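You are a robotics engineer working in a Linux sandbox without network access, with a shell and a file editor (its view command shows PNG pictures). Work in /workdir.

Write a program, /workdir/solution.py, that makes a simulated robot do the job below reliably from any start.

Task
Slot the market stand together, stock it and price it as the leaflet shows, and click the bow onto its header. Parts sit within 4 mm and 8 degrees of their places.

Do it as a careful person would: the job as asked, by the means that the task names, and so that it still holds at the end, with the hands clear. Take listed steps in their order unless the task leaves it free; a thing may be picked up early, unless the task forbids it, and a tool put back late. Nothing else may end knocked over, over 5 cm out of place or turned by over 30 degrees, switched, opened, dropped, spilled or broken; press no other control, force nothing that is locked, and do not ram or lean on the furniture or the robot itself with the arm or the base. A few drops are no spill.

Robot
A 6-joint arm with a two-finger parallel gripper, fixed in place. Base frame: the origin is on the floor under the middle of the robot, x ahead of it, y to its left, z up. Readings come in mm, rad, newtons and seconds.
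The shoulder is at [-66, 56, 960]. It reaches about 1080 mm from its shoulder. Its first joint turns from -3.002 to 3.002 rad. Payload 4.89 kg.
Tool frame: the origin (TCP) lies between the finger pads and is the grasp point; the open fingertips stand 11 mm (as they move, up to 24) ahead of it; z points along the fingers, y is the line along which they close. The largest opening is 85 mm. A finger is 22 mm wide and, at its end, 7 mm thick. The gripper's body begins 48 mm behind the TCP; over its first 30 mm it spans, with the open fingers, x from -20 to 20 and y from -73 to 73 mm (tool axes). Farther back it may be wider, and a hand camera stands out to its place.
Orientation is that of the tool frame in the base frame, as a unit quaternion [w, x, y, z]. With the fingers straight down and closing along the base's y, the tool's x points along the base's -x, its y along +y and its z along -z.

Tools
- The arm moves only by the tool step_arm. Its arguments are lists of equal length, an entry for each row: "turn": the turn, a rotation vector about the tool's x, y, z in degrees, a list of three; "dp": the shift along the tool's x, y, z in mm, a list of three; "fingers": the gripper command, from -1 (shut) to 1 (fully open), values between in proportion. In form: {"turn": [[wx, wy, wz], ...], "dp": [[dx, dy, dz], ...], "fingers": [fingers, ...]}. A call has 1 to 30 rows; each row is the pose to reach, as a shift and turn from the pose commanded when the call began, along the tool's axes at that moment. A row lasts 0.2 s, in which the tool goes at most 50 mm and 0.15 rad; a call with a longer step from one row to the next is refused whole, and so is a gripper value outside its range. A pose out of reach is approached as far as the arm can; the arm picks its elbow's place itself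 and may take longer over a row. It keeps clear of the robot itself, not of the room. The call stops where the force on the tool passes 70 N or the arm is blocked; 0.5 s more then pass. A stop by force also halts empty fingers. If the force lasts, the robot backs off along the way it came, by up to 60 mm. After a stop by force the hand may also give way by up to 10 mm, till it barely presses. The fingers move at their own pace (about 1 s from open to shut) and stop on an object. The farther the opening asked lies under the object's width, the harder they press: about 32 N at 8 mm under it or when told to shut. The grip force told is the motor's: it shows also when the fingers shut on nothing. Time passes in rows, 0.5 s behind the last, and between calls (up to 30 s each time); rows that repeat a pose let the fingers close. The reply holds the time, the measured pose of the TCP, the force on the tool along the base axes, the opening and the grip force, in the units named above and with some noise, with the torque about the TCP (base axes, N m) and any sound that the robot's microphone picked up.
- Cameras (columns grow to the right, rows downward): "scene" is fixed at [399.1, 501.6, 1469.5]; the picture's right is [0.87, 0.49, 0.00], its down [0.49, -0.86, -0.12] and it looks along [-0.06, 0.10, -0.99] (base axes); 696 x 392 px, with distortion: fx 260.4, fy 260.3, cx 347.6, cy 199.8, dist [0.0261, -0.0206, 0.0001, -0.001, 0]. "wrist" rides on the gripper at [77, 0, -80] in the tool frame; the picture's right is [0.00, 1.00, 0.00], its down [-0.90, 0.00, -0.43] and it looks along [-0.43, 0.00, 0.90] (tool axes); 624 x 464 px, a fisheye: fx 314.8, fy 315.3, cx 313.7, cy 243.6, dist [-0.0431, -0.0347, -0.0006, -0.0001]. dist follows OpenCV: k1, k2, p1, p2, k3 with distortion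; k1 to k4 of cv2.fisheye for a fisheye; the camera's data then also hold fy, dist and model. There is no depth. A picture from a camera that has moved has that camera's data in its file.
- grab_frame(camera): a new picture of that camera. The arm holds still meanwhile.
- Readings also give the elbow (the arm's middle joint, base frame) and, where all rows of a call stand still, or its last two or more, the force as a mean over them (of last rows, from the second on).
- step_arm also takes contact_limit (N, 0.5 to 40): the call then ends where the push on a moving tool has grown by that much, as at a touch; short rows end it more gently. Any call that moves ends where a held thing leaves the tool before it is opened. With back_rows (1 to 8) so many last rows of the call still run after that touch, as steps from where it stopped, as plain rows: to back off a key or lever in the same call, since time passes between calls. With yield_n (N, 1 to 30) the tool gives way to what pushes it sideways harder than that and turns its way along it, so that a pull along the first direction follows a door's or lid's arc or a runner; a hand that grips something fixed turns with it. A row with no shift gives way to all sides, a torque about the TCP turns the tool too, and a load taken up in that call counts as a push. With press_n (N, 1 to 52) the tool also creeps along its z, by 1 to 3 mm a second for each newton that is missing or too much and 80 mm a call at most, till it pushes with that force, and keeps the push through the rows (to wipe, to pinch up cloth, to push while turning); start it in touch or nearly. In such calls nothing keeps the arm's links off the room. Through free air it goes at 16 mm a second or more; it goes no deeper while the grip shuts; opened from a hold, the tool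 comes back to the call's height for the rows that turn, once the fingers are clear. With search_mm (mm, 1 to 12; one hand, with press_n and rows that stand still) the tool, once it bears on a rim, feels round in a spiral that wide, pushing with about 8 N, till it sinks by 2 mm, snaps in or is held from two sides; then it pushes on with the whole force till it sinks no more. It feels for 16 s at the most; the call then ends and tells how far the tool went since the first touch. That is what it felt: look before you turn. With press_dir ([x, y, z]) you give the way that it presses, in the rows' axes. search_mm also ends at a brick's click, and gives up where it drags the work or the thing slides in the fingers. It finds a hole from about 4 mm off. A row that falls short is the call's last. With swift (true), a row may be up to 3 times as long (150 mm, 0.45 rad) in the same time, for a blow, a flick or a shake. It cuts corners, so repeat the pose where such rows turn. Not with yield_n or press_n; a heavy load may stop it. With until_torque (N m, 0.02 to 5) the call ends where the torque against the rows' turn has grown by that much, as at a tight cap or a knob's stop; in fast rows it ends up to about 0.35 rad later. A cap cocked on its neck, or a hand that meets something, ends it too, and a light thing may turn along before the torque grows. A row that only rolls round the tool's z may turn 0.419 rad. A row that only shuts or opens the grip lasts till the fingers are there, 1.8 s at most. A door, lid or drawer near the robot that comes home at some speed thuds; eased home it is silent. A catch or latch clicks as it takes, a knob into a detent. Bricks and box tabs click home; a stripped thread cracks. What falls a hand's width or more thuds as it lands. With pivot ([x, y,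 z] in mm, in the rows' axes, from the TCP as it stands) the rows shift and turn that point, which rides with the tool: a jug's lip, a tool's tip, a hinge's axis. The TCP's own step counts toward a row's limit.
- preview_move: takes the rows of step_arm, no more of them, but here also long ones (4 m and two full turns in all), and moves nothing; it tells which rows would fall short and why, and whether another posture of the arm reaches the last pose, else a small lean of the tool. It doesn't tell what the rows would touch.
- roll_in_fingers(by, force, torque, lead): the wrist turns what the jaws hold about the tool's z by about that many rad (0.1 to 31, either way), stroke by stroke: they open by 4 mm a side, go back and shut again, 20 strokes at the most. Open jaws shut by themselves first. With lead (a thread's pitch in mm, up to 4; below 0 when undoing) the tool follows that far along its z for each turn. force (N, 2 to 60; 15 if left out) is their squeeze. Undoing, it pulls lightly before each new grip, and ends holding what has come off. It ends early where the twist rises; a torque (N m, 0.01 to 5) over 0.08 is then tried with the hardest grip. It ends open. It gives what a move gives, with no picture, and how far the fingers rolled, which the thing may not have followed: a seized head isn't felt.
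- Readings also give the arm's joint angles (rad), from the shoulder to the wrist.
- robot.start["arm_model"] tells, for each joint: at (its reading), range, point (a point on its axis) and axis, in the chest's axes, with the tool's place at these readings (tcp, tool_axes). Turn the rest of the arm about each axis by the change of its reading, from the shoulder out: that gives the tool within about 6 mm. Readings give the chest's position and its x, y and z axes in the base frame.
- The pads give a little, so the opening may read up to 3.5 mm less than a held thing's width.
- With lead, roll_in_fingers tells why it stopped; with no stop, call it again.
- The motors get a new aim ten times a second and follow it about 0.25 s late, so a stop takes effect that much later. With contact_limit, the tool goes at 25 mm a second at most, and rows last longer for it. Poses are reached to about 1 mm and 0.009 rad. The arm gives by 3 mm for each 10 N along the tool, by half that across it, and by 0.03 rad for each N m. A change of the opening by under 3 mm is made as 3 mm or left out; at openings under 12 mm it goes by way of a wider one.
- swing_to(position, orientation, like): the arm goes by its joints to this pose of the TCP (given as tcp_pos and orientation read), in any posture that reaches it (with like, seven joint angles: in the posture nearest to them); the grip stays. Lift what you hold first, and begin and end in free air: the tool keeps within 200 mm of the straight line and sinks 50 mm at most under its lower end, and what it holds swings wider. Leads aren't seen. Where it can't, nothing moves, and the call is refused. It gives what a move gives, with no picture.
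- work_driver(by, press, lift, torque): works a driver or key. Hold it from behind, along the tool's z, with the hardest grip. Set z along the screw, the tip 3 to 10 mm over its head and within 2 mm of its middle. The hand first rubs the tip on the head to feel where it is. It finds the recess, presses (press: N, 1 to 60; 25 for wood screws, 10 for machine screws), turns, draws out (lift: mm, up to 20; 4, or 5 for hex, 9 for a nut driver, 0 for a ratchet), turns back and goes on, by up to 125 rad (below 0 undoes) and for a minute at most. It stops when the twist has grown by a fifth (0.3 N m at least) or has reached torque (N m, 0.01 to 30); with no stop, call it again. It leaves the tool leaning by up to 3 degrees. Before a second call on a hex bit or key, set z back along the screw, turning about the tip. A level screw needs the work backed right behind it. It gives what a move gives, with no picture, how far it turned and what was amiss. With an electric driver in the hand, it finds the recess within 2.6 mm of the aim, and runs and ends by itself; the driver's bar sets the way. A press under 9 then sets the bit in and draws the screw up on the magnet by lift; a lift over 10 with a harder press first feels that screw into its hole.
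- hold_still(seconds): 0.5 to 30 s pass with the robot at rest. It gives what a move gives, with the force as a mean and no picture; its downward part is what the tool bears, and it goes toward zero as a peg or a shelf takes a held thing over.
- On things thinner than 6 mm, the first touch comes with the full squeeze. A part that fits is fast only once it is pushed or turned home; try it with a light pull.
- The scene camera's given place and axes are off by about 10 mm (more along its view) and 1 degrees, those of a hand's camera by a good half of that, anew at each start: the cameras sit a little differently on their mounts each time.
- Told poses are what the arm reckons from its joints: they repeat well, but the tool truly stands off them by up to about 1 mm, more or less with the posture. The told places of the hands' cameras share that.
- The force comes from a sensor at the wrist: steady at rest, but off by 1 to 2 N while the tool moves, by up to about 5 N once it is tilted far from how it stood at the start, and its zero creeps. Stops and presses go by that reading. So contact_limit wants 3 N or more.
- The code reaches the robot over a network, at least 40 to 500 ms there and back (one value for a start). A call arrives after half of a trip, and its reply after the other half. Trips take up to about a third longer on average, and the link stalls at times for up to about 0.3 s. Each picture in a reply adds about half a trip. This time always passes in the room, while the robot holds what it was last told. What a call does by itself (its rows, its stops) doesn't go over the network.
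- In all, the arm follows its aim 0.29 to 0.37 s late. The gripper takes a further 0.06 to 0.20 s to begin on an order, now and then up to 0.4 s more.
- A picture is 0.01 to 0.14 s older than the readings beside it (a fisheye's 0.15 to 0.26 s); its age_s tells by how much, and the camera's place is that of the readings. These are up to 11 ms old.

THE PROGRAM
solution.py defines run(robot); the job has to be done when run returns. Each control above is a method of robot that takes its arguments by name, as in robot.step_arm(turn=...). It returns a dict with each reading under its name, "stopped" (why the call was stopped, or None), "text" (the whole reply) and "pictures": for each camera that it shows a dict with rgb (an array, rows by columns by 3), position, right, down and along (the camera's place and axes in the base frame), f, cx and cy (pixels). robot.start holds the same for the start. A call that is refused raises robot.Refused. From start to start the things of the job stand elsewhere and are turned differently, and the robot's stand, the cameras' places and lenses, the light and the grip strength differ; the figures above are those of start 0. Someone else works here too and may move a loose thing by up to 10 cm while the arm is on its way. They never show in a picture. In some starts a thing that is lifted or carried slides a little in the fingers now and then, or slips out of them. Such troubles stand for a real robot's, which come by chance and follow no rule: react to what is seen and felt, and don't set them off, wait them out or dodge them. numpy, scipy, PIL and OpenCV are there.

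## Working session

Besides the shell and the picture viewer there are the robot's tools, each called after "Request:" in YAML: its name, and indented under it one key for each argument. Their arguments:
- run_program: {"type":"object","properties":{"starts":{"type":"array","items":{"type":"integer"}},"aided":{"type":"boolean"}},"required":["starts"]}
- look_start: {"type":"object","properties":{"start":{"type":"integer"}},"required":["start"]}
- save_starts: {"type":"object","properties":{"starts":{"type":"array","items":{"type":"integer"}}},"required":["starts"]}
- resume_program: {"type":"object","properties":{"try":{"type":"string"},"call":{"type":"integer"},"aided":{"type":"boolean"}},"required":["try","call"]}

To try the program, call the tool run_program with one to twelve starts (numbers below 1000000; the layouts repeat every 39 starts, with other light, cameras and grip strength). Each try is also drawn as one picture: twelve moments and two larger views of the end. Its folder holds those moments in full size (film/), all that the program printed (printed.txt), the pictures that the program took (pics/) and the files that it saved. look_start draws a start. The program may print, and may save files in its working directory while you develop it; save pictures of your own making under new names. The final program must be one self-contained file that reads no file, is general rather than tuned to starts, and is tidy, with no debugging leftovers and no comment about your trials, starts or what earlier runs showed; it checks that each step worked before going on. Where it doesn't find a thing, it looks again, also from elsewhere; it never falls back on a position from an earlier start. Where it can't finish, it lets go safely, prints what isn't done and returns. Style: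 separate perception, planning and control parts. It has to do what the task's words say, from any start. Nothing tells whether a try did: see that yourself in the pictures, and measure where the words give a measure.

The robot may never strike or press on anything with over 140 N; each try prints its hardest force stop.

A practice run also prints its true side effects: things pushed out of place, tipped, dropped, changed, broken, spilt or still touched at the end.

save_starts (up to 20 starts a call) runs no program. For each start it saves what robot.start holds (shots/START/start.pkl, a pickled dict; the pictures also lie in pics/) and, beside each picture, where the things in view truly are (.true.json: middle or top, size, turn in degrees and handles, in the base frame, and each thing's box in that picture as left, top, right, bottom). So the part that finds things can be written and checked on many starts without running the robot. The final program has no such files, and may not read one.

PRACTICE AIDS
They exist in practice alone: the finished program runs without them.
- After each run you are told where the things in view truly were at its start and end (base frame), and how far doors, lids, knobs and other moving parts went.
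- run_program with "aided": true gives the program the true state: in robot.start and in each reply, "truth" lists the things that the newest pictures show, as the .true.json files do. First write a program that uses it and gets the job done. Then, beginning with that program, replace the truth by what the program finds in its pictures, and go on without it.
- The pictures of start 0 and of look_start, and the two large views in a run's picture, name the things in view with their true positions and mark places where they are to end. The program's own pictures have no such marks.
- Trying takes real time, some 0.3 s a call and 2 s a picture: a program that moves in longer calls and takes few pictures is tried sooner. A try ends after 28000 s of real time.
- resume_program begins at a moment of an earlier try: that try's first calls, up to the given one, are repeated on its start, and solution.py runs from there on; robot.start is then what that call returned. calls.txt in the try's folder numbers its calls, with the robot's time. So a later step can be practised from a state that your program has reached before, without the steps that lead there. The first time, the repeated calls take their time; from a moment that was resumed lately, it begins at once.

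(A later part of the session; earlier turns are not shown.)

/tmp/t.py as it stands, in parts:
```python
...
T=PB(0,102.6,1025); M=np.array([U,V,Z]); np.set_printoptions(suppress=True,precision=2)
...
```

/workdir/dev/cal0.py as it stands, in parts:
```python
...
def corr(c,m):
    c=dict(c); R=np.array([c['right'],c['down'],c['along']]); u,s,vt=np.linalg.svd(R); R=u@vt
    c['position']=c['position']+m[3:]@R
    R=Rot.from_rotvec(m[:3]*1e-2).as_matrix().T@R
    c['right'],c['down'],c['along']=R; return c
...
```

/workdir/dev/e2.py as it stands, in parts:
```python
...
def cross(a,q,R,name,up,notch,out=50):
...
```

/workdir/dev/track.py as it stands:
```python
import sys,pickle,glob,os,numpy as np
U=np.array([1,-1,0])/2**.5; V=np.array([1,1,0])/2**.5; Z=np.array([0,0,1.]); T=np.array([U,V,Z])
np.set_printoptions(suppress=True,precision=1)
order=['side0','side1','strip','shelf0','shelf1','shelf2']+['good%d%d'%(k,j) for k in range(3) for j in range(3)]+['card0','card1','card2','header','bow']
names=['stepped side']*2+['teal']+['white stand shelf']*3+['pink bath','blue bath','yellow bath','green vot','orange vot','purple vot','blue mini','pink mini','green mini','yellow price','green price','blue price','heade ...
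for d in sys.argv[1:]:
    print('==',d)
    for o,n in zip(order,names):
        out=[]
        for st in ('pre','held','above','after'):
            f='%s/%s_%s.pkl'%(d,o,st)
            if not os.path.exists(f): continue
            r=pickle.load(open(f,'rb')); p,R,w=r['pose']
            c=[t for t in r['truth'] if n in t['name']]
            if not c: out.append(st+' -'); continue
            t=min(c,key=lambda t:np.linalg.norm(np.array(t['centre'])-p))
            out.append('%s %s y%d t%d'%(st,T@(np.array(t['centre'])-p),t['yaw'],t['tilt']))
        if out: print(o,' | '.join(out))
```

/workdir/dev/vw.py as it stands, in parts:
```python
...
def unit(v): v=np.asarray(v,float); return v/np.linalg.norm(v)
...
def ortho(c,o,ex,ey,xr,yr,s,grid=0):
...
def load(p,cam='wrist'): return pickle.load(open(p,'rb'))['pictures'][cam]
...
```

```bash
cd /workdir && python dev/track.py runs/022_start55 runs/022_start94 runs/022_start172 | cut -c1-170; head -20 runs/022_start211/printed.txt; head -12 runs/022_start172/printed.txt
```

```text
== runs/022_start55
side0 pre [  0.8   1.5 -32. ] y-45 t0 | held [ 0.4  1.3 28.5] y-45 t0 | above [-0.1  1.3 27.8] y-45 t0 | after [   0.1    0.6 -127.4] y-45 t0
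side1 pre [  0.1   0.6 -31.5] y-45 t0 | held [ 0.5  1.1 27.8] y-45 t0 | above [-0.   1.3 27.6] y-45 t0 | after [   0.     0.4 -129.8] y-45 t0
strip pre [  9.8   1.3 -96. ] y-45 t0 | held [  9.6   3.5 -24.9] y-45 t6 | above [  9.3   0.1 -25.6] y-45 t1 | after [  8.8   0.6 -75.4] y-45 t0
shelf0 pre [  0.8   1.7 -68. ] y-44 t0 | held [  0.7   0.1 -18.7] y-44 t3 | above [  1.   -0.  -18.7] y-45 t3 | after [  0.8   1.2 -97.6] y-45 t0
shelf1 pre [  0.6   0.6 -63.1] y-44 t0 | held [  0.4   0.6 -13.7] y-44 t0 | above [  0.2  -0.2 -14.5] y-45 t0 | after [  0.7   0.8 -94.1] y-45 t0
shelf2 pre [ -0.3  -0.3 -63.9] y-44 t0 | held [ -1.1  -0.1 -13.6] y-44 t0 | above [ -0.5  -0.2 -14.6] y-45 t0 | after [ -1.1   0.1 -93.8] y-45 t0
good00 pre [  0.4   1.8 -84.9] y-45 t0 | held [ -0.8   0.6 -14.9] y-45 t0 | above [ -0.6   1.1 -15. ] y-45 t0 | after [ -0.6   1.6 -84.6] y-45 t0
good01 pre [ -0.6   0.8 -84.4] y-45 t0 | held [ -0.9   0.5 -14.1] y-45 t0 | above [ -0.6   0.6 -14.3] y-45 t0 | after [ -0.    1.  -84.7] y-45 t0
good02 pre [  0.3   2.1 -84.6] y-45 t0 | held [ -0.8   0.9 -14.4] y-45 t0 | above [ -0.8   0.8 -14.8] y-45 t0 | after [ -0.7   0.7 -84.3] y-45 t0
good10 pre [  0.9   0.2 -95.3] y-45 t0 | held [  0.4  -0.3 -25.3] y-45 t0 | above [  0.   -0.3 -25.5] y-45 t0 | after [  0.6  -0.1 -96.1] y-45 t0
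good11 pre [  1.2   0.2 -95.9] y-45 t0 | held [  0.2  -0.4 -26.5] y-45 t0 | above [  0.4   0.1 -26.1] y-45 t0 | after [  0.8  -0.2 -96.1] y-45 t0
good12 pre [  1.    0.4 -96.5] y-45 t0 | held [  0.1   0.  -26.5] y-45 t0 | above [ -0.2   0.8 -26.9] y-45 t1 | after [ -0.6   0.3 -97.3] y-45 t0
good20 pre - | held - | above - | after -
good21 pre - | held - | above - | after -
good22 pre - | held - | above - | after -
card0 pre [   0.3    2.8 -103.7] y-45 t3 | held [  0.4  -0.3 -34.2] y-45 t0 | above [  0.8   0.  -33.7] y-45 t0 | after [  -0.5   -1.2 -112.9] y-45 t10
card1 pre [   0.1    2.2 -104.1] y-45 t3 | held [  0.6   0.3 -33.7] y-45 t0 | above [  0.3   0.6 -33.9] y-45 t0 | after [   0.1    0.5 -104.2] y-45 t0
card2 pre - | held - | above - | after -
header pre [ 56.2   0.6 -81.4] y-45 t0 | held [ 56.9  -0.4 -30.7] y-45 t0 | above [ 56.4   0.6 -31.4] y-45 t0 | after [ 57.1   0.8 -70. ] y-45 t0
bow pre - | held - | above -
== runs/022_start94
side0 pre [  0.4   1.3 -32.5] y-45 t0 | held [ 0.4  0.6 27.8] y-45 t0 | above [ 0.8  0.9 28.3] y-45 t0 | after [   0.4   -0.6 -121.4] y-45 t0
side1 pre [ -0.4   0.5 -32.1] y-45 t0 | held [ 1.1  1.4 28.4] y-45 t0 | above [ 1.1  1.7 28.1] y-45 t0 | after [   7.6    0.1 -129.1] y-45 t4
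strip pre [  9.8   0.7 -96.3] y-45 t0 | held [  9.1   3.4 -25.2] y-45 t6 | above [  8.8   0.6 -26. ] y-45 t1 | after [  9.2   1.  -74.9] y-45 t0
shelf0 pre [ -0.6   0.6 -68.1] y-44 t0 | held [ -0.5   1.1 -18.7] y-44 t3 | above [ -0.4   1.1 -20. ] y-45 t1 | after [ -0.6   0.8 -99.5] y-45 t0
shelf1 pre [ -0.4  -0.1 -63.5] y-44 t0 | held [ -0.1   1.3 -13.4] y-44 t0 | above [ -0.2   0.6 -14.4] y-45 t0 | after [ -0.7   1.1 -94. ] y-45 t0
shelf2 pre [ -0.7   0.  -63.1] y-44 t0 | held [ -1.    1.4 -14.8] y-44 t0 | above [ -0.3   0.3 -14.3] y-45 t0 | after [  0.1   0.4 -94.6] y-45 t0
good00 pre [ -0.1   1.  -84.5] y-45 t0 | held [ -0.2   1.5 -14.2] y-45 t0 | above [ -0.6   1.9 -16.3] y-42 t0 | after [  0.4   1.4 -84.9] y-42 t0
good01 pre [  0.6   1.  -85.4] y-45 t0 | held [ -0.6   0.8 -14.7] y-45 t0 | above [ -1.3   1.7 -14.7] y-45 t0 | after [ -1.6   1.5 -84.1] y-45 t0
good02 pre [ -0.4   1.6 -84.5] y-45 t0 | held [ -0.6   2.1 -14. ] y-45 t0 | above [ -1.1   2.2 -15.5] y-42 t0 | after [ -0.6   3.2 -84.8] y-42 t0
good10 pre [  0.4   2.6 -96.5] y-45 t0 | held [-31.1 -75.7 -51.4] y-47 t0 | above [ 436.   -52.6 -121.8] y-47 t0 | after [ 436.7  -53.2 -170.2] y-47 t0
good11 pre [ -0.4   2.  -95.9] y-45 t0 | held [ -0.5   2.3 -26.2] y-45 t0 | above [ -0.9   1.6 -25.9] y-45 t0 | after [ -0.7   2.8 -95.6] y-45 t0
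good12 pre [  0.2   3.7 -94.6] y-45 t0 | held [ -0.6   2.3 -25.1] y-45 t0 | above [ -1.4   2.4 -24.3] y-45 t0 | after [ -1.3   2.3 -95.1] y-45 t0
good20 pre - | held - | above [ -0.6   2.3 -18.7] y-45 t0 | after [  0.3   1.8 -88.8] y-45 t0
good21 pre - | held - | above - | after -
good22 pre - | held - | above - | after -
card0 pre [  -0.     3.3 -103. ] y-45 t4 | held [  0.1   0.6 -33.1] y-45 t0 | above [  0.1   0.8 -32.7] y-45 t0 | after [   0.3    1.  -110.5] y-45 t0
card1 pre [  -0.8    1.7 -105.3] y-45 t5 | held [ -0.7   0.7 -34.6] y-45 t0 | above [ -0.4   0.9 -34.5] y-45 t0 | after [  -1.3    0.8 -105.4] y-45 t0
card2 pre - | held - | above - | after -
header pre [ 55.1   1.5 -80.4] y-45 t0 | held [ 54.4   1.1 -30.7] y-45 t0 | above [ 54.8   0.6 -30.2] y-45 t0 | after [ 55.7   0.6 -70.2] y-45 t0
bow pre - | held - | above -
== runs/022_start172
side0 pre [ -0.1   0.8 -31.8] y-45 t0 | held [ 0.4  1.1 28.6] y-45 t0 | above [ 0.8  0.9 27.7] y-45 t0 | after [  -0.4    0.2 -127.9] y-45 t0
side1 pre [  0.8   1.  -33.4] y-45 t0 | held [ 0.5  0.5 26.9] y-45 t0 | above [ 0.8  0.4 27. ] y-45 t0 | after [   0.4   -0.3 -122.1] y-45 t0
strip pre [  9.8   1.8 -97.3] y-45 t0 | held [  9.6   2.1 -26.1] y-45 t6 | above [  9.6  -0.3 -25.4] y-45 t1 | after [  9.2   0.4 -75.4] y-45 t0
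shelf0 pre [ -0.2   0.6 -66.8] y-44 t0 | held [  0.6  -0.3 -18. ] y-44 t3 | above [ -0.4  -0.6 -20.5] y-45 t1 | after [  0.4  -0.1 -98.1] y-45 t0
shelf1 pre [  0.4  -0.1 -63.4] y-44 t0 | held [  0.1   0.1 -14.4] y-44 t0 | above [ -0.4  -0.  -13.7] y-45 t0 | after [ -0.4  -0.5 -92.4] y-45 t0
shelf2 pre [  0.1   0.1 -64.2] y-44 t0 | held [  0.5  -0.1 -14.4] y-44 t0 | above [ -0.3   0.  -14.6] y-45 t0 | after [ -0.2   0.8 -94.1] y-45 t0
good00 pre [  0.3   0.3 -84.9] y-45 t0 | held [ -0.4  -0.8 -14.2] y-45 t0 | above [ -0.4  -0.1 -15.5] y-43 t0 | after [ -0.6   0.8 -85. ] y-43 t0
good01 pre [  0.6   0.4 -85.2] y-45 t0 | held [ -0.3  -0.6 -14.7] y-45 t0 | above [  0.2  -0.5 -15.1] y-45 t0 | after [  0.6  -0.8 -84.6] y-45 t0
good02 pre [  0.3  -0.3 -85.1] y-45 t0 | held [ -0.1  -0.5 -14.5] y-45 t0 | above [ -0.2   0.4 -17.1] y-42 t0 | after [ -0.4   0.3 -87. ] y-42 t0
good10 pre [  1.1  -1.1 -95.2] y-45 t0 | held [  0.5  -1.1 -24.7] y-45 t0 | above [  0.4  -0.2 -26.5] y-42 t0 | after [  1.1  -0.8 -96.3] y-42 t0
good11 pre [ -0.1  -1.1 -96.1] y-45 t0 | held [  0.5   0.1 -26.2] y-45 t0 | above [ -0.2  -0.5 -26.9] y-45 t0 | after [ -0.   -0.4 -96.8] y-45 t0
good12 pre [  0.7   0.1 -94.8] y-45 t0 | held [  0.1  -0.4 -24.9] y-45 t0 | above [  0.1  -0.5 -24.5] y-45 t0 | after [  0.4  -0.5 -95.1] y-45 t0
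good20 pre - | held - | above - | after -
good21 pre - | held - | above - | after -
good22 pre - | held - | above - | after -
card0 pre [   0.2    0.9 -103.4] y-45 t4 | held [  0.1  -1.1 -33.3] y-45 t0 | above [  0.8  -0.6 -35.9] y-45 t0 | after [   1.1   -0.3 -106.6] y-45 t0
card1 pre [   0.7    3.1 -103.3] y-45 t4 | held [  0.7  -0.3 -34.1] y-45 t0 | above [  1.3  -0.4 -34.5] y-45 t0 | after [   1.    -0.3 -105.1] y-45 t0
card2 pre - | held - | above - | after -
header pre [ 55.7  -0.3 -80.7] y-45 t0 | held [ 56.3  -0.7 -30.4] y-45 t0 | above [ 56.2  -0.5 -30.5] y-45 t0 | after [ 56.2   0.2 -69.9] y-45 t0
bow pre - | held - | above -
side0 w 6.0 6.0 36.8
side0 in 6.6 p [-111.9   -0.8  861.6] F [-0.4 -0.1 -1.1] M [-0.02 -0.04  0.  ] w 6.0 36.5 ['CONTACT']
side1 w 6.0 6.0 36.8
side1 in -0.5 p [111.7  -0.1 854.5] F [-0.1 -0.6 -0.1] M [-0.06 -0.01  0.01] w 6.0 37.0 ['CONTACT']
side1 firm -0.6 p [111.8  -0.2 854.4] F [-0.2 -0.8  0.7] M [ 0.13 -0.03  0.03] w 6.0 37.1 ['CONTACT']
strip down! p [ -9.1 -31.2 808. ] F [-0.3 -0.8 -0.4] M [ 0.12 -0.05 -0.01] w 13.9 0.0 ['CONTACT']
strip w 6.0 6.0 36.4
strip down 12.4 p [  -8.2 -105.9  832.4] F [-0.1 -0.1  0.3] M [0.01 0.08 0.  ] w 6.0 37.0 ['CONTACT']
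 wig 10.4 p [  -8.4 -105.1  830.4] F [-0.5  3.2  1.8] M [ 0.13 -0.14 -0.08] w 6.0 36.2 
strip down 9.9 p [  -8.2 -105.2  829.9] F [-0.1  0.2 -0.7] M [ 0.04 -0.03 -0.05] w 6.0 36.9 ['CONTACT']
 wig 3.0 p [  -8.3 -104.9  823. ] F [0.3 2.7 1.2] M [0.08 0.06 0.02] w 6.0 36.8 
strip down 1.7 p [  -8.7 -104.9  821.7] F [-1.3  1.9  0.7] M [0.07 0.08 0.  ] w 6.0 36.9 ['CONTACT']
strip down 2.4 p [  -8.1 -105.2  822.4] F [-0.7  0.8 -0.7] M [0.05 0.05 0.01] w 6.0 36.0 ['CONTACT']
strip down 2.3 p [  -9.6 -105.6  822.3] F [ 0.1 -0.  -0.8] M [0.01 0.04 0.  ] w 6.0 36.6 ['CONTACT']
strip down 1.6 p [  -7.8 -104.8  821.6] F [-1.1 -0.1  0.1] M [ 0.04 -0.06  0.02] w 6.0 36.2 ['CONTACT']
strip down 1.5 p [  -9.8 -104.9  821.5] F [0.4 0.4 0.2] M [0.02 0.01 0.07] w 6.0 36.6 ['CONTACT']
strip down 2.1 p [  -7.8 -104.9  822.1] F [-0.3  0.6 -0.1] M [-0.01  0.07 -0.01] w 6.0 36.6 ['CONTACT']
shelf0 w 56.4 56.4 37.3
shelf0 in 12.0 p [ -0.4 -63.9 847. ] F [-1.1  0.3 -1.1] M [ 0.05 -0.02 -0.06] w 56.4 36.8 ['CONTACT']
shelf1 w 55.9 55.9 38.2
side0 w 6.0 6.0 23.9
side0 in 5.3 p [-112.1   -1.3  860.3] F [ 0.3 -1.  -0.6] M [-0.12  0.05  0.02] w 6.0 23.8 ['CONTACT']
side1 w 6.0 6.0 24.3
side1 in 0.5 p [112.   -0.  855.5] F [-0.4  0.1  0.9] M [ 0.11 -0.09  0.  ] w 6.0 24.1 ['CONTACT']
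side1 firm -0.4 p [112.1  -0.5 854.6] F [ 0.1  0.9 -1.2] M [-0.15  0.01 -0.02] w 6.0 23.3 ['CONTACT']
strip w 6.5 6.0 24.0
strip down 9.9 p [  -8.4 -105.4  829.9] F [ 0.1  0.8 -1.1] M [-0.01 -0.02 -0.09] w 6.0 23.5 ['CONTACT']
 wig 1.9 p [  -8.7 -105.   821.9] F [-0.4  2.5  0.3] M [ 0.06  0.08 -0.08] w 6.0 23.2 
strip down 0.0 p [  -8.6 -104.9  820. ] F [-0.   1.1 -0.1] M [-0.08 -0.01 -0.02] w 6.0 23.8 ['CONTACT']
strip firm -1.4 p [  -8.3 -105.2  818.6] F [ 0.1  0.3 -1.5] M [ 0.04  0.01 -0.02] w 6.0 23.6 ['CONTACT']
shelf0 w 56.5 56.5 24.6
shelf0 in 1.0 p [  0.3 -64.8 836. ] F [1.3 0.9 1.3] M [-0.11  0.18  0.06] w 56.0 23.4 ['CONTACT']
```

```bash
cd /workdir && awk '$2>246 && $2<263' runs/022_start211/calls.txt; ls runs/022_start211/film; awk '$2>326 && $2<338' runs/022_start172/calls.txt; python - <<'E'
import pickle,numpy as np
U=np.array([1,-1,0])/2**.5; V=np.array([1,1,0])/2**.5; Z=np.array([0,0,1.]); T=np.array([U,V,Z]); H=np.array([733,564,0.])
np.set_printoptions(suppress=True,precision=1)
for d,n in (('211','good02_held'),('211','good02_above'),('172','good21_pre'),('172','good21_held'),('55','good20_held')):
    r=pickle.load(open('runs/022_start%s/%s.pkl'%(d,n),'rb')); print(d,n,T@(r['pose'][0]-H),r['pose'][2],[k for k in r])
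    print([(t['name'],T@(np.array(t['centre'])-H)) for t in r['truth'] if 'lotion' in t['name'] or 'yellow bath' in t['name']])
E
```

```text
177 247.6 s step_arm
178 249.3 s step_arm
179 250.9 s step_arm
180 251.2 s grab_frame
181 252.9 s step_arm
182 254.1 s step_arm
183 255.2 s step_arm
184 256.6 s step_arm
185 258.3 s step_arm
186 258.5 s grab_frame
187 260.6 s step_arm
188 262.5 s step_arm
00_0s.png
01_24s.png
02_47s.png
03_83s.png
04_106s.png
05_133s.png
06_169s.png
07_212s.png
08_262s.png
09_364s.png
10_449s.png
11_550s.png
254 326.9 s step_arm
255 327.0 s grab_frame
256 328.2 s step_arm
257 330.0 s step_arm
258 332.0 s step_arm
259 333.9 s step_arm
260 333.9 s grab_frame
261 335.5 s step_arm
262 337.5 s step_arm
211 good02_held [ -39.5 -214.7  829.8] 40.0 ['stopped', 'text', 'taken', 'truth', 'pictures', 'pose']
[('yellow bath fizzer', array([ -39.6, -215. ,  815. ]))]
211 good02_above [-279.2 -232.9  866.1] 0.0 ['stopped', 'text', 'taken', 'truth', 'pictures', 'pose']
[('yellow bath fizzer', array([ 306.9, -746.7,   20. ]))]
172 good21_pre [ 22.6 -82.4 893.3] 52.0 ['stopped', 'text', 'taken', 'truth', 'pictures', 'pose']
[('yellow bath fizzer', array([-279.3, -232.6,  835. ]))]
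172 good21_held [ 22.6 -83.  847.9] 24.8 ['stopped', 'text', 'taken', 'truth', 'pictures', 'pose']
[('yellow bath fizzer', array([-279.3, -232.6,  835. ]))]
55 good20_held [-40.3 -83.  846.7] 0.0 ['stopped', 'text', 'taken', 'truth', 'pictures', 'pose']
[('yellow bath fizzer', array([-280. , -231.9,  835. ]))]
```

View /workdir/runs/022_start211/film.png

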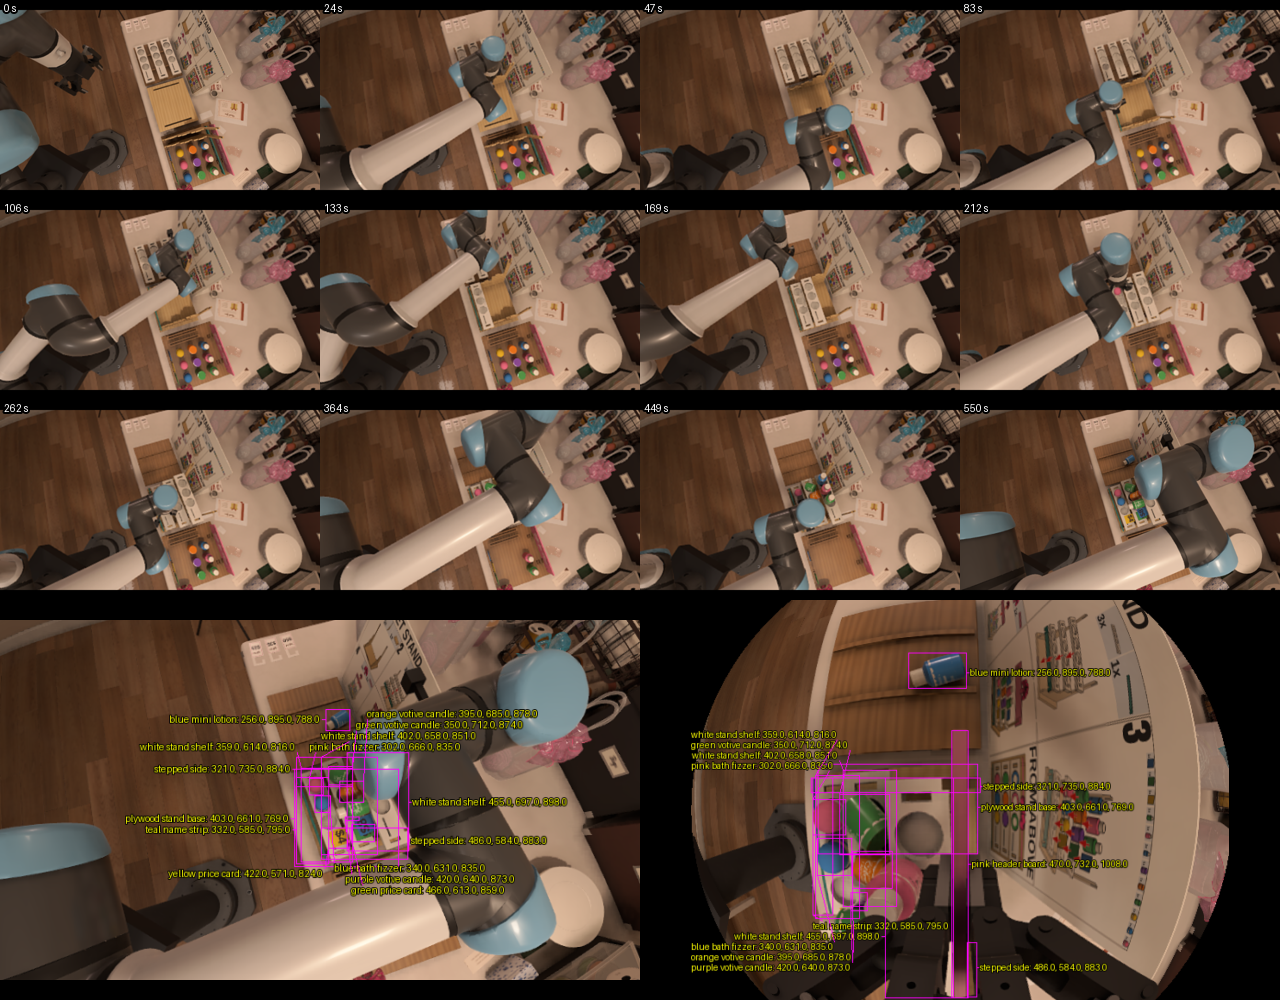

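```bash
cd /workdir && python - <<'E'
import sys; sys.path.insert(0,'dev')
from vw import *
d='runs/022_start94/'
ns=['side0_pre','side1_above','strip_pre','strip_above','shelf1_pre','shelf1_above','good00_pre','good11_above','card1_pre']
ims=[load(d+n+'.pkl')['rgb'][::-1,::-1,::-1] for n in ns]
cv2.imwrite('view/a.png',np.vstack([np.hstack(ims[i:i+3]) for i in (0,3,6)]))
import pickle
for n in ('good01_after','good02_pre','good02_held','good02_above','good02_after','good10_pre'):
    r=pickle.load(open('runs/022_start211/'+n+'.pkl','rb')); print(n,[(t['centre'],t['yaw']) for t in r['truth'] if 'stand base' in t['name']])
print({k:v for k,v in r['pictures']['wrist'].items() if k!='rgb'}, r['taken'], r['text'])
E
```

```text
good01_after [([398.0, 660.0, 769.0], -45.0)]
good02_pre [([398.0, 660.0, 769.0], -45.0)]
good02_held [([398.0, 660.0, 769.0], -45.0)]
good02_above [([398.0, 660.0, 769.0], -45.0)]
good02_after [([403.0, 661.0, 769.0], -43.0)]
good10_pre [([403.0, 661.0, 769.0], -43.0)]
{'position': array([694.1, 323. , 968.5]), 'right': array([-0.9962, -0.0872,  0.0033]), 'down': array([-0.0773,  0.8989,  0.4311]), 'along': array([-0.0405,  0.4292, -0.9023]), 'f': 314.8, 'cx': 313.7, 'cy': 243.6, 'fy': 315.3, 'dist': array([-0.0431, -0.0347, -0.0006, -0.0001]), 'model': 'fisheye', 'age_s': 0.191}  taken
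```

View /workdir/view/a.png

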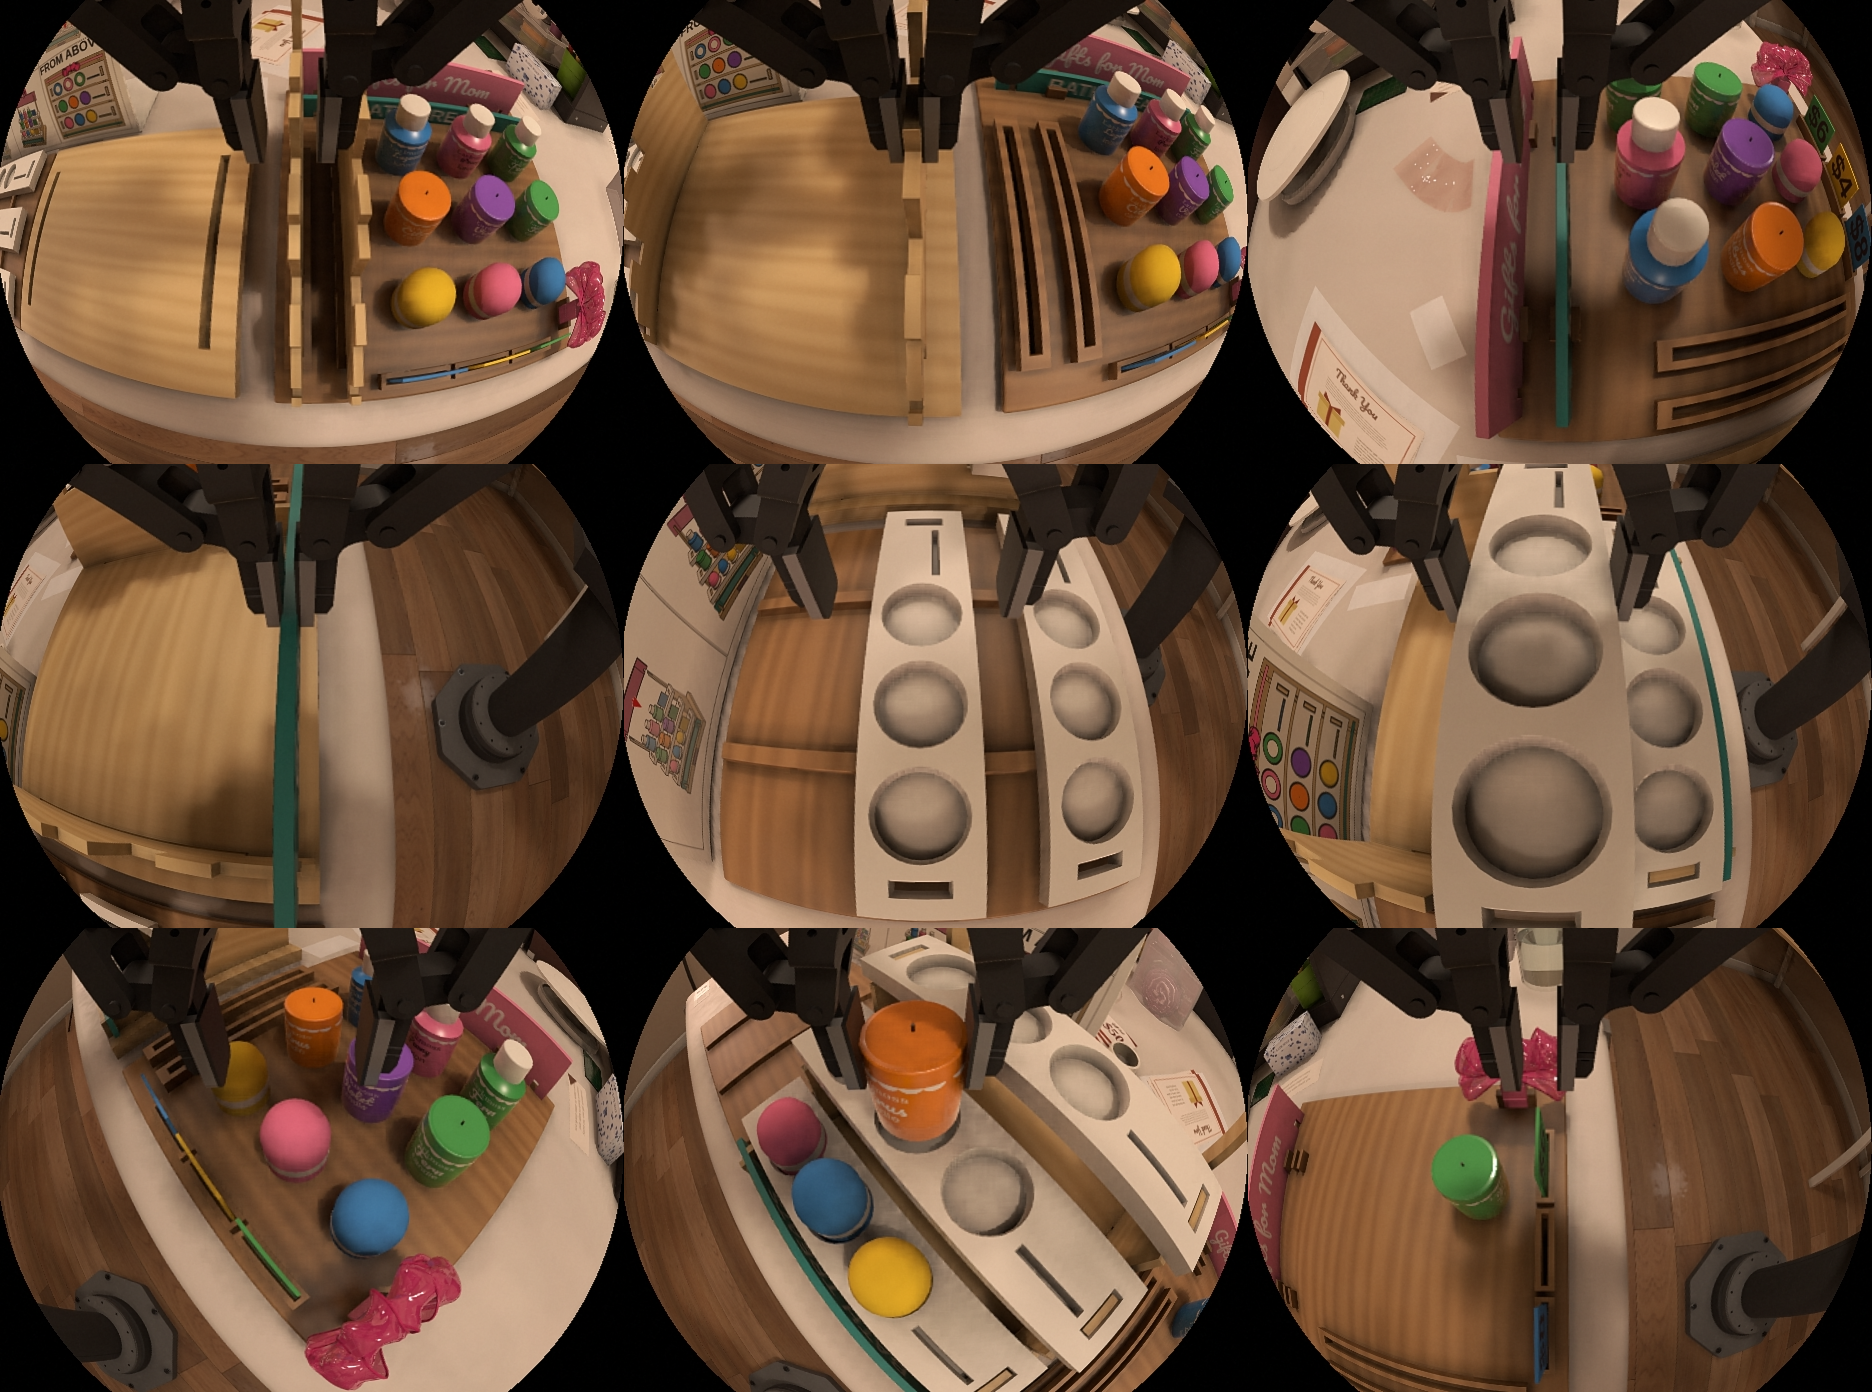

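```bash
cd /workdir && python - <<'E'
import sys; sys.path.insert(0,'dev')
from vw import *
from cal0 import corr
import glob
m=np.load('dev/m16.npy'); B=np.array([398,661,0.]); H=np.array([733,564,0.]); T=np.array([U,V,Z])
L=lambda f: corr(load(f),m)
from scipy.spatial.transform import Rotation as Rot
o=[]
for s in range(39):
    st=pickle.load(open('shots/%d/start.pkl'%s,'rb')); c=st['pictures']['wrist']; q=st['orientation']; R=Rot.from_quat([*q[1:],q[0]]).as_matrix()
    o.append(np.r_[R.T@(c['position']-st['tcp_pos']),R.T@c['along'],c['f'],c['cx'],c['cy'],c['dist'][:2],c['rgb'].shape[:2],c['model']=='fisheye',st['tcp_pos']])
o=np.array(o); np.set_printoptions(suppress=True,precision=3,linewidth=200); print(o.min(0),o.max(0),sep='\n')
for f in sorted(glob.glob('runs/005_start16/tray*.pkl')+glob.glob('runs/007_start16/[pw]*.pkl')+glob.glob('runs/019_start16/t*.pkl')+['runs/016_start16/'+n+'.pkl' for n in ('header_pre','bow_pre','card2_pre','shelf2_held','end')]):
    c=L(f); print(f,T@(c['position']-H),T@c['along'])
E
```

```text
[  76.2     -0.8    -80.9     -0.432   -0.002    0.902  314.8    313.7    243.6     -0.043   -0.035  464.     624.       1.       0.    -100.7   1010.5  ]
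[  80.1      1.008  -79.      -0.428    0.003    0.904  314.8    313.7    243.6     -0.043   -0.035  464.     624.       1.     565.9    542.1   1106.2  ]
runs/005_start16/tray0.pkl [  26.013 -229.672 1093.277] [ 0.008  0.178 -0.984]
runs/005_start16/tray1.pkl [  25.661 -472.775  921.683] [ 0.008  0.863 -0.506]
runs/005_start16/tray2.pkl [ 137.252 -371.232  933.128] [ 0.005  0.706 -0.709]
runs/005_start16/tray3.pkl [ 136.542 -260.417  963.775] [ 0.006  0.177 -0.984]
runs/005_start16/tray4.pkl [  27.865 -110.451 1013.75 ] [ 0.004  0.376 -0.927]
runs/007_start16/p0.pkl [-268.683  -90.36  1111.588] [ 0.773 -0.008 -0.635]
runs/007_start16/p1.pkl [-289.452 -110.524 1019.987] [ 0.969 -0.005 -0.247]
runs/007_start16/p2.pkl [-108.478 -229.679 1112.579] [ 0.008  0.427 -0.904]
runs/007_start16/w0.pkl [ 121.345 -269.876  984.522] [ 0.003  0.095 -0.995]
runs/007_start16/w1.pkl [ 257.459 -237.726  962.181] [-0.651  0.004 -0.759]
runs/007_start16/w2.pkl [  13.708 -241.793  953.861] [ 0.547  0.193 -0.815]
runs/007_start16/w3.pkl [ 121.047 -432.235  862.801] [ 0.009  0.91  -0.414]
runs/007_start16/w4.pkl [ 266.962 -237.601  882.338] [-0.87   0.01  -0.493]
runs/016_start16/bow_pre.pkl [ 125.8   -294.273 1005.221] [ 0.004  0.096 -0.995]
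runs/016_start16/card2_pre.pkl [-124.964 -273.994  978.876] [ 0.431 -0.009 -0.902]
runs/016_start16/end.pkl [-304.982 -421.78  1082.344] [ 0.008  0.832 -0.554]
runs/016_start16/header_pre.pkl [-102.855   -1.836  983.728] [ 0.099 -0.007 -0.995]
runs/016_start16/shelf2_held.pkl [-675.492 -256.495  904.558] [ 0.434  0.003 -0.901]
runs/019_start16/t0.pkl [ 126.013 -354.825  832.807] [ 0.003  0.893 -0.45 ]
runs/019_start16/t1.pkl [ 207.168 -311.464  832.718] [-0.709  0.542 -0.451]
```

```bash
cd /workdir && python - <<'E'
import sys; sys.path.insert(0,'dev')
from vw import *
from cal0 import corr
m=np.load('dev/m16.npy'); B=np.array([398,661,0.]); H=np.array([733,564,0.]); T=np.array([U,V,Z])
L=lambda f: corr(load(f),m)
a=ortho(L('runs/016_start16/header_pre.pkl'),H+Z*778,U,V,(-160,160),(-310,30),2.6,grid=20)
b=ortho(L('runs/016_start16/bow_pre.pkl'),H+Z*778,U,V,(-160,160),(-310,30),2.6,grid=20)
cv2.imwrite('view/a.png',np.hstack([a,b]))
ims=[]
for f,(u,v) in (('runs/016_start16/good00_held.pkl',(22,-215)),('runs/016_start16/good10_held.pkl',(84,-149)),('runs/016_start16/good20_held.pkl',(-40,-83)),('runs/005_start16/tray1.pkl',(22,-215)),('runs/005_start16/tray1.pkl',(22,-149)),('runs/005_start16/tray1.pkl',(22,-83))):
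    c=L(f); P=H+U*u+V*v+Z*(768+(25 if 'held' in f else 0)); d=unit((c['position']-P)*[1,1,0])
    ims.append(ortho(c,P,np.cross(Z,d),Z,(-30,30),(-25,100),5,grid=10))
cv2.imwrite('view/b.png',np.hstack(ims))
E
```

```text
(no output)
```

View /workdir/view/a.png

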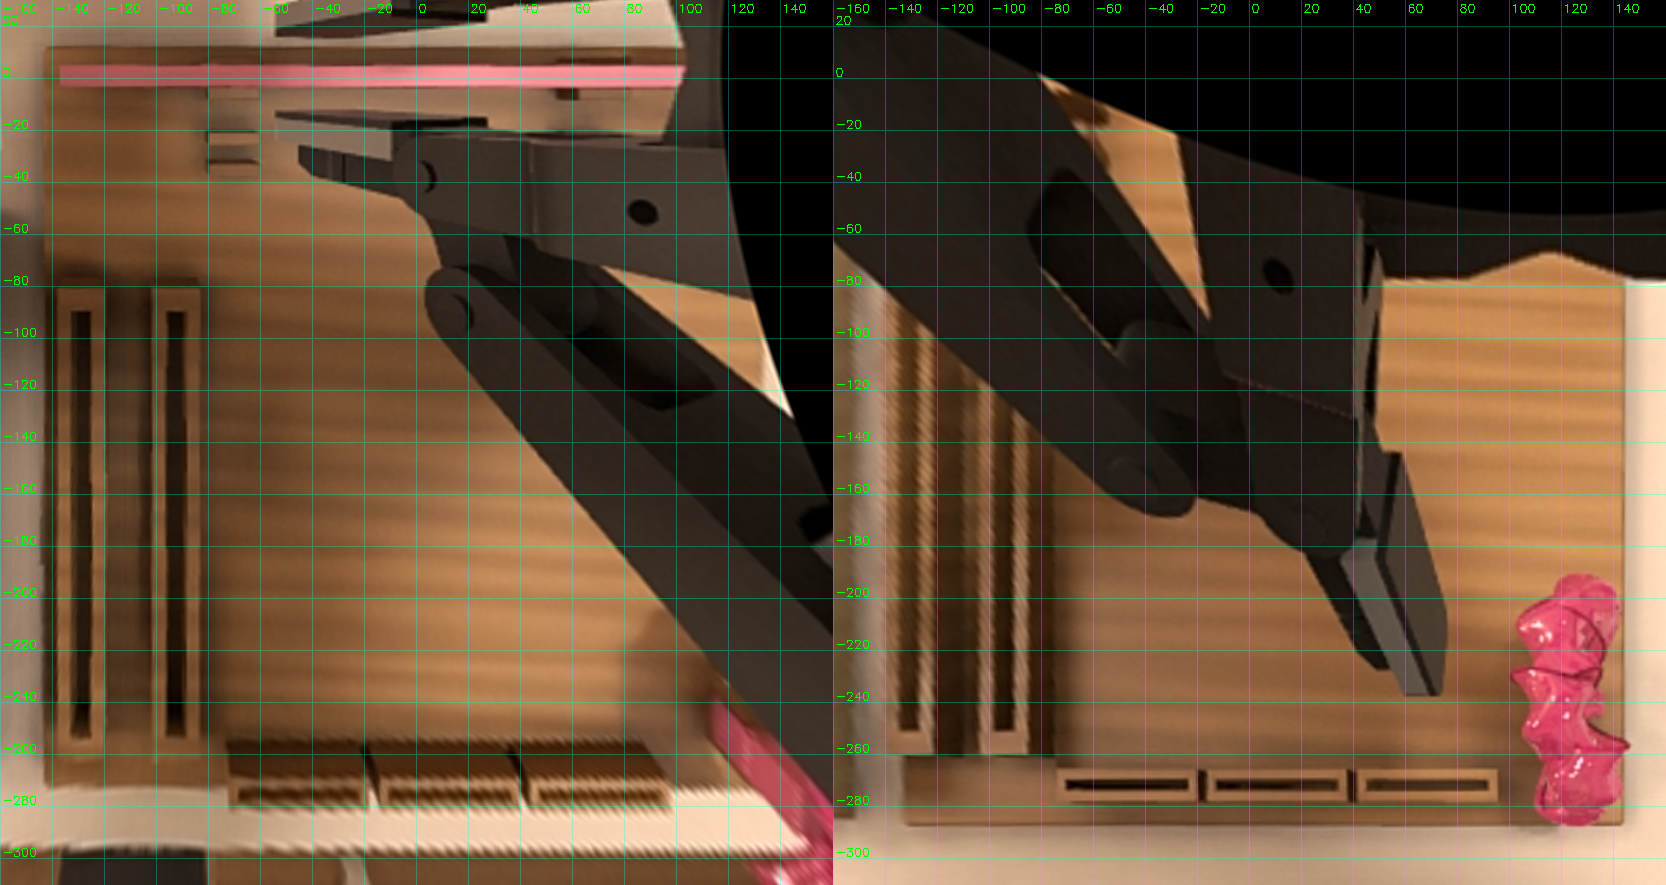

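View /workdir/view/b.png

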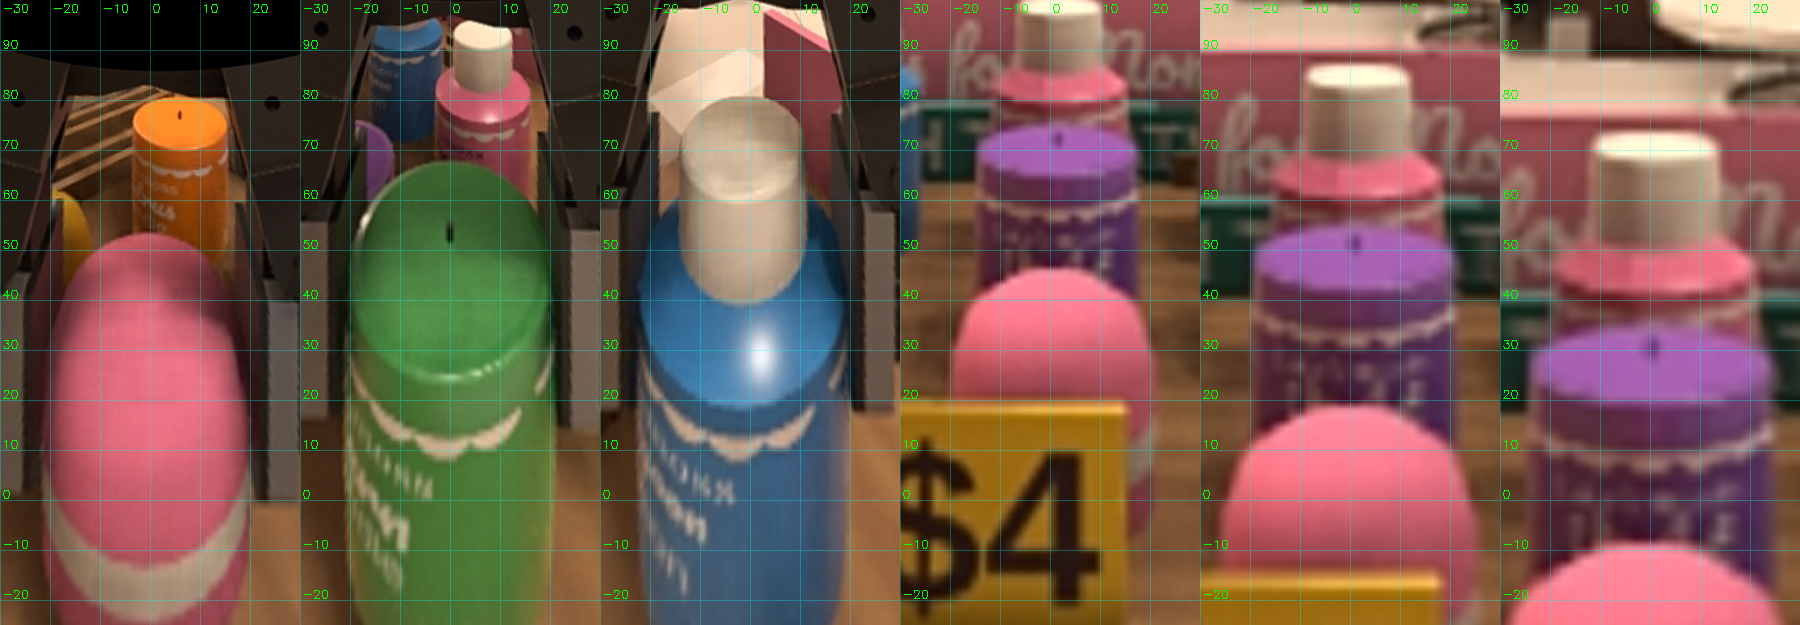

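```bash
cd /workdir && python - <<'E'
import json,glob,numpy as np
U=np.array([1,-1,0])/2**.5; V=np.array([1,1,0])/2**.5
nom={'yellow bath':(-40,-215),'pink bath':(22,-215),'blue bath':(84,-215),'orange vot':(-40,-149),'purple vot':(22,-149),'green vot':(84,-149),'blue mini':(-40,-83),'pink mini':(22,-83),'green mini':(84,-83),'teal':(0,-29),'yellow price':(11.6,-271.5),'green price':(69,-271.5),'blue price':(-46,-271.5)}
for s in range(39):
    th=[]
    for f in glob.glob('shots/%d/pics/*.true.json'%s):
        for t in json.load(open(f))['things']:
            if not any(t['centre']==x['centre'] for x in th): th.append(t)
    g=lambda n:[t for t in th if n in t['name']]
    uv=lambda t:(round(np.dot(t['centre'],U)),round(np.dot(t['centre'],V)),int(t['yaw']+45))
    out='%d base %s hdr %s shelves %s'%(s,[uv(t) for t in g('stand base')],[uv(t) for t in g('header')],sorted([uv(t) for t in g('stand shelf')],key=lambda x:x[1]))
    if g('header'):
        h=g('header')[0]; a=np.radians(h['yaw']); R=np.array([[np.cos(a),np.sin(a)],[-np.sin(a),np.cos(a)]])
        for n,p in nom.items():
            for t in g(n):
                d=R@(np.array(t['centre'][:2])-h['centre'][:2])-p
                if np.hypot(*d)>4.5 or abs(t['yaw']-h['yaw'])>2: out+=' | %s %s %d'%(n,d.round(),t['yaw']-h['yaw'])
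    print(out)
E
```

```text
0 base [(-86, 802, -3)] hdr [(220, 967, 0)] shelves [(-393, 711, 0), (-393, 796, 0), (-393, 881, 0)]
1 base [(-191, 651, 1)] hdr [(120, 817, 0)] shelves [(-529, 566, 1), (-530, 651, 1), (-531, 736, 1)] | purple vot [-9.  7.] 91 | green vot [12. -7.] 189
2 base [(-246, 692, 6)] hdr [(67, 869, 6)] shelves [(-544, 618, 0), (-544, 703, 0), (-545, 788, 0)]
3 base [(-69, 697, 5)] hdr [(238, 851, 1)] shelves [(-389, 612, -4), (-425, 691, -3), (-421, 775, -3)]
4 base [(-252, 637, -1)] hdr [(70, 817, 0)] shelves [(-558, 559, 2), (-559, 644, 2), (-562, 729, 2)]
5 base [(-237, 753, 0)] hdr [(74, 917, 5)] shelves [(-563, 655, -1), (-562, 740, -1), (-561, 825, -1)]
6 base [(-240, 710, 0)] hdr [(90, 870, -2)] shelves [(-583, 608, -3), (-578, 694, -3), (-573, 778, -3)]
7 base [(-252, 697, 2)] hdr [(66, 853, 3)] shelves [(-575, 610, 2), (-578, 695, 2), (-582, 780, 2)]
8 base [(-133, 791, 2)] hdr [(180, 969, -1)] shelves [(-450, 709, -3), (-447, 793, -3), (-443, 878, -3)]
9 base [(-278, 688, -1)] hdr [(24, 865, 3)] shelves [(-581, 613, 2), (-620, 680, 2), (-585, 783, 2)]
10 base [(-92, 788, -2)] hdr [(219, 967, 0)] shelves [(-437, 706, 5)] | purple vot [-1.  8.] 99
11 base [(-240, 760, 0)] hdr [(95, 902, -1)] shelves [(-545, 668, 0), (-519, 758, 184), (-545, 838, 0)]
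12 base [(-191, 710, 0)] hdr [(122, 865, 4)] shelves [(-495, 618, 0), (-495, 703, 0), (-495, 788, 0)]
13 base [(-173, 741, 3)] hdr [(130, 922, 1)] shelves [(-544, 655, -3), (-540, 740, -3), (-535, 825, -3)]
14 base [(-184, 748, 0)] hdr [(125, 920, -2)] shelves [(-495, 668, 0), (-495, 752, 0), (-495, 839, 0)]
15 base [(-141, 810, 0)] hdr [(170, 967, 0)] shelves [(-448, 706, -4), (-419, 790, 1), (-438, 875, -4)] | green vot [26.  1.] 120
16 base [(-186, 749, 0)] hdr [(120, 917, 0)] shelves [(-477, 665, 1), (-479, 750, 1), (-480, 835, 1)]
17 base [(-88, 655, 2)] hdr [(228, 810, -1)] shelves [(-395, 568, 0), (-395, 653, 0), (-395, 738, 0)]
18 base [(-136, 749, 0)] hdr [(169, 921, 0)] shelves [(-445, 668, 0), (-445, 753, 0), (-445, 838, 0)]
19 base [(-130, 792, -2)] hdr [(192, 964, -3)] shelves [(-458, 706, -1), (-456, 790, -1), (-455, 875, -1)] | green vot [14. 10.] 178
20 base [(-90, 810, 0)] hdr [(221, 952, 3)] shelves [(-437, 709, 1), (-438, 793, 1), (-441, 878, 1)]
21 base [(-102, 703, 1)] hdr [(221, 861, 1)] shelves [(-395, 618, 0), (-395, 703, 0), (-395, 788, 0)]
22 base [(-250, 655, 1)] hdr [(70, 817, 0)] shelves [(-592, 562, 171), (-552, 643, -3), (-548, 729, -3)]
23 base [(-141, 787, 4)] hdr [(170, 967, 0)] shelves [(-489, 717, 0), (-488, 802, 0), (-488, 887, 0)]
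24 base [(-276, 694, 6)] hdr [(41, 871, 0)] shelves [(-595, 618, 0), (-595, 703, 0), (-595, 788, 0)]
25 base [(-290, 710, 0)] hdr [(20, 867, 0)] shelves [(-595, 618, 0), (-595, 703, 0), (-561, 776, 0)] | blue bath [  0. -12.] 196
26 base [(-96, 700, -2)] hdr [(221, 867, 0)] shelves [(-447, 614, -1), (-445, 699, -1), (-443, 784, -1)] | green vot [8. 6.] -12
27 base [(-137, 809, 0)] hdr [(180, 957, -2)] shelves [(-446, 718, 0), (-446, 803, 0), (-445, 888, 0)] | yellow bath [ -7. -13.] -82
28 base [(-227, 697, 5)] hdr [(79, 874, 0)] shelves [(-533, 588, 172), (-504, 713, 2), (-545, 788, 0)]
29 base [(-300, 709, -1)] hdr [(43, 858, -5)] shelves [(-593, 605, 5), (-600, 690, 5), (-606, 774, 5)]
30 base [(-189, 805, 1)] hdr [(133, 972, -5)] shelves [(-479, 704, 2), (-482, 789, 2), (-485, 874, 2)]
31 base [(-117, 839, -1)] hdr [(183, 1018, 0)] shelves [(-452, 739, 179), (-420, 840, -1), (-419, 925, -1)]
32 base [(-103, 750, 1)] hdr [(220, 917, 0)] shelves [(-436, 643, 188), (-395, 753, 0), (-395, 838, 0)]
33 base [(-146, 802, -3)] hdr [(170, 967, 0)] shelves [(-445, 718, 0), (-445, 803, 0), (-445, 888, 0)] | yellow bath [-14.  -7.] 0
34 base [(-140, 710, 0)] hdr [(176, 855, 0)] shelves [(-410, 593, 190), (-445, 703, 0), (-445, 788, 0)]
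35 base [(-135, 757, -1)] hdr [(183, 903, 2)] shelves [(-421, 624, 3), (-436, 740, -3), (-432, 825, -3)]
36 base [(-190, 660, 0)] hdr [(134, 818, -4)] shelves [(-495, 569, 0), (-495, 653, 0), (-495, 738, 0)] | yellow bath [  3. -20.] 103
37 base [(-290, 690, -5)] hdr [(32, 861, -3)] shelves [(-595, 609, 2), (-598, 694, 2), (-601, 779, 2)] | green vot [26. -2.] -93
38 base [(-134, 801, 3)] hdr [(187, 970, 0)] shelves [(-448, 709, 0), (-447, 795, 0), (-477, 879, 180)] | orange vot [ 2. 10.] -85
```

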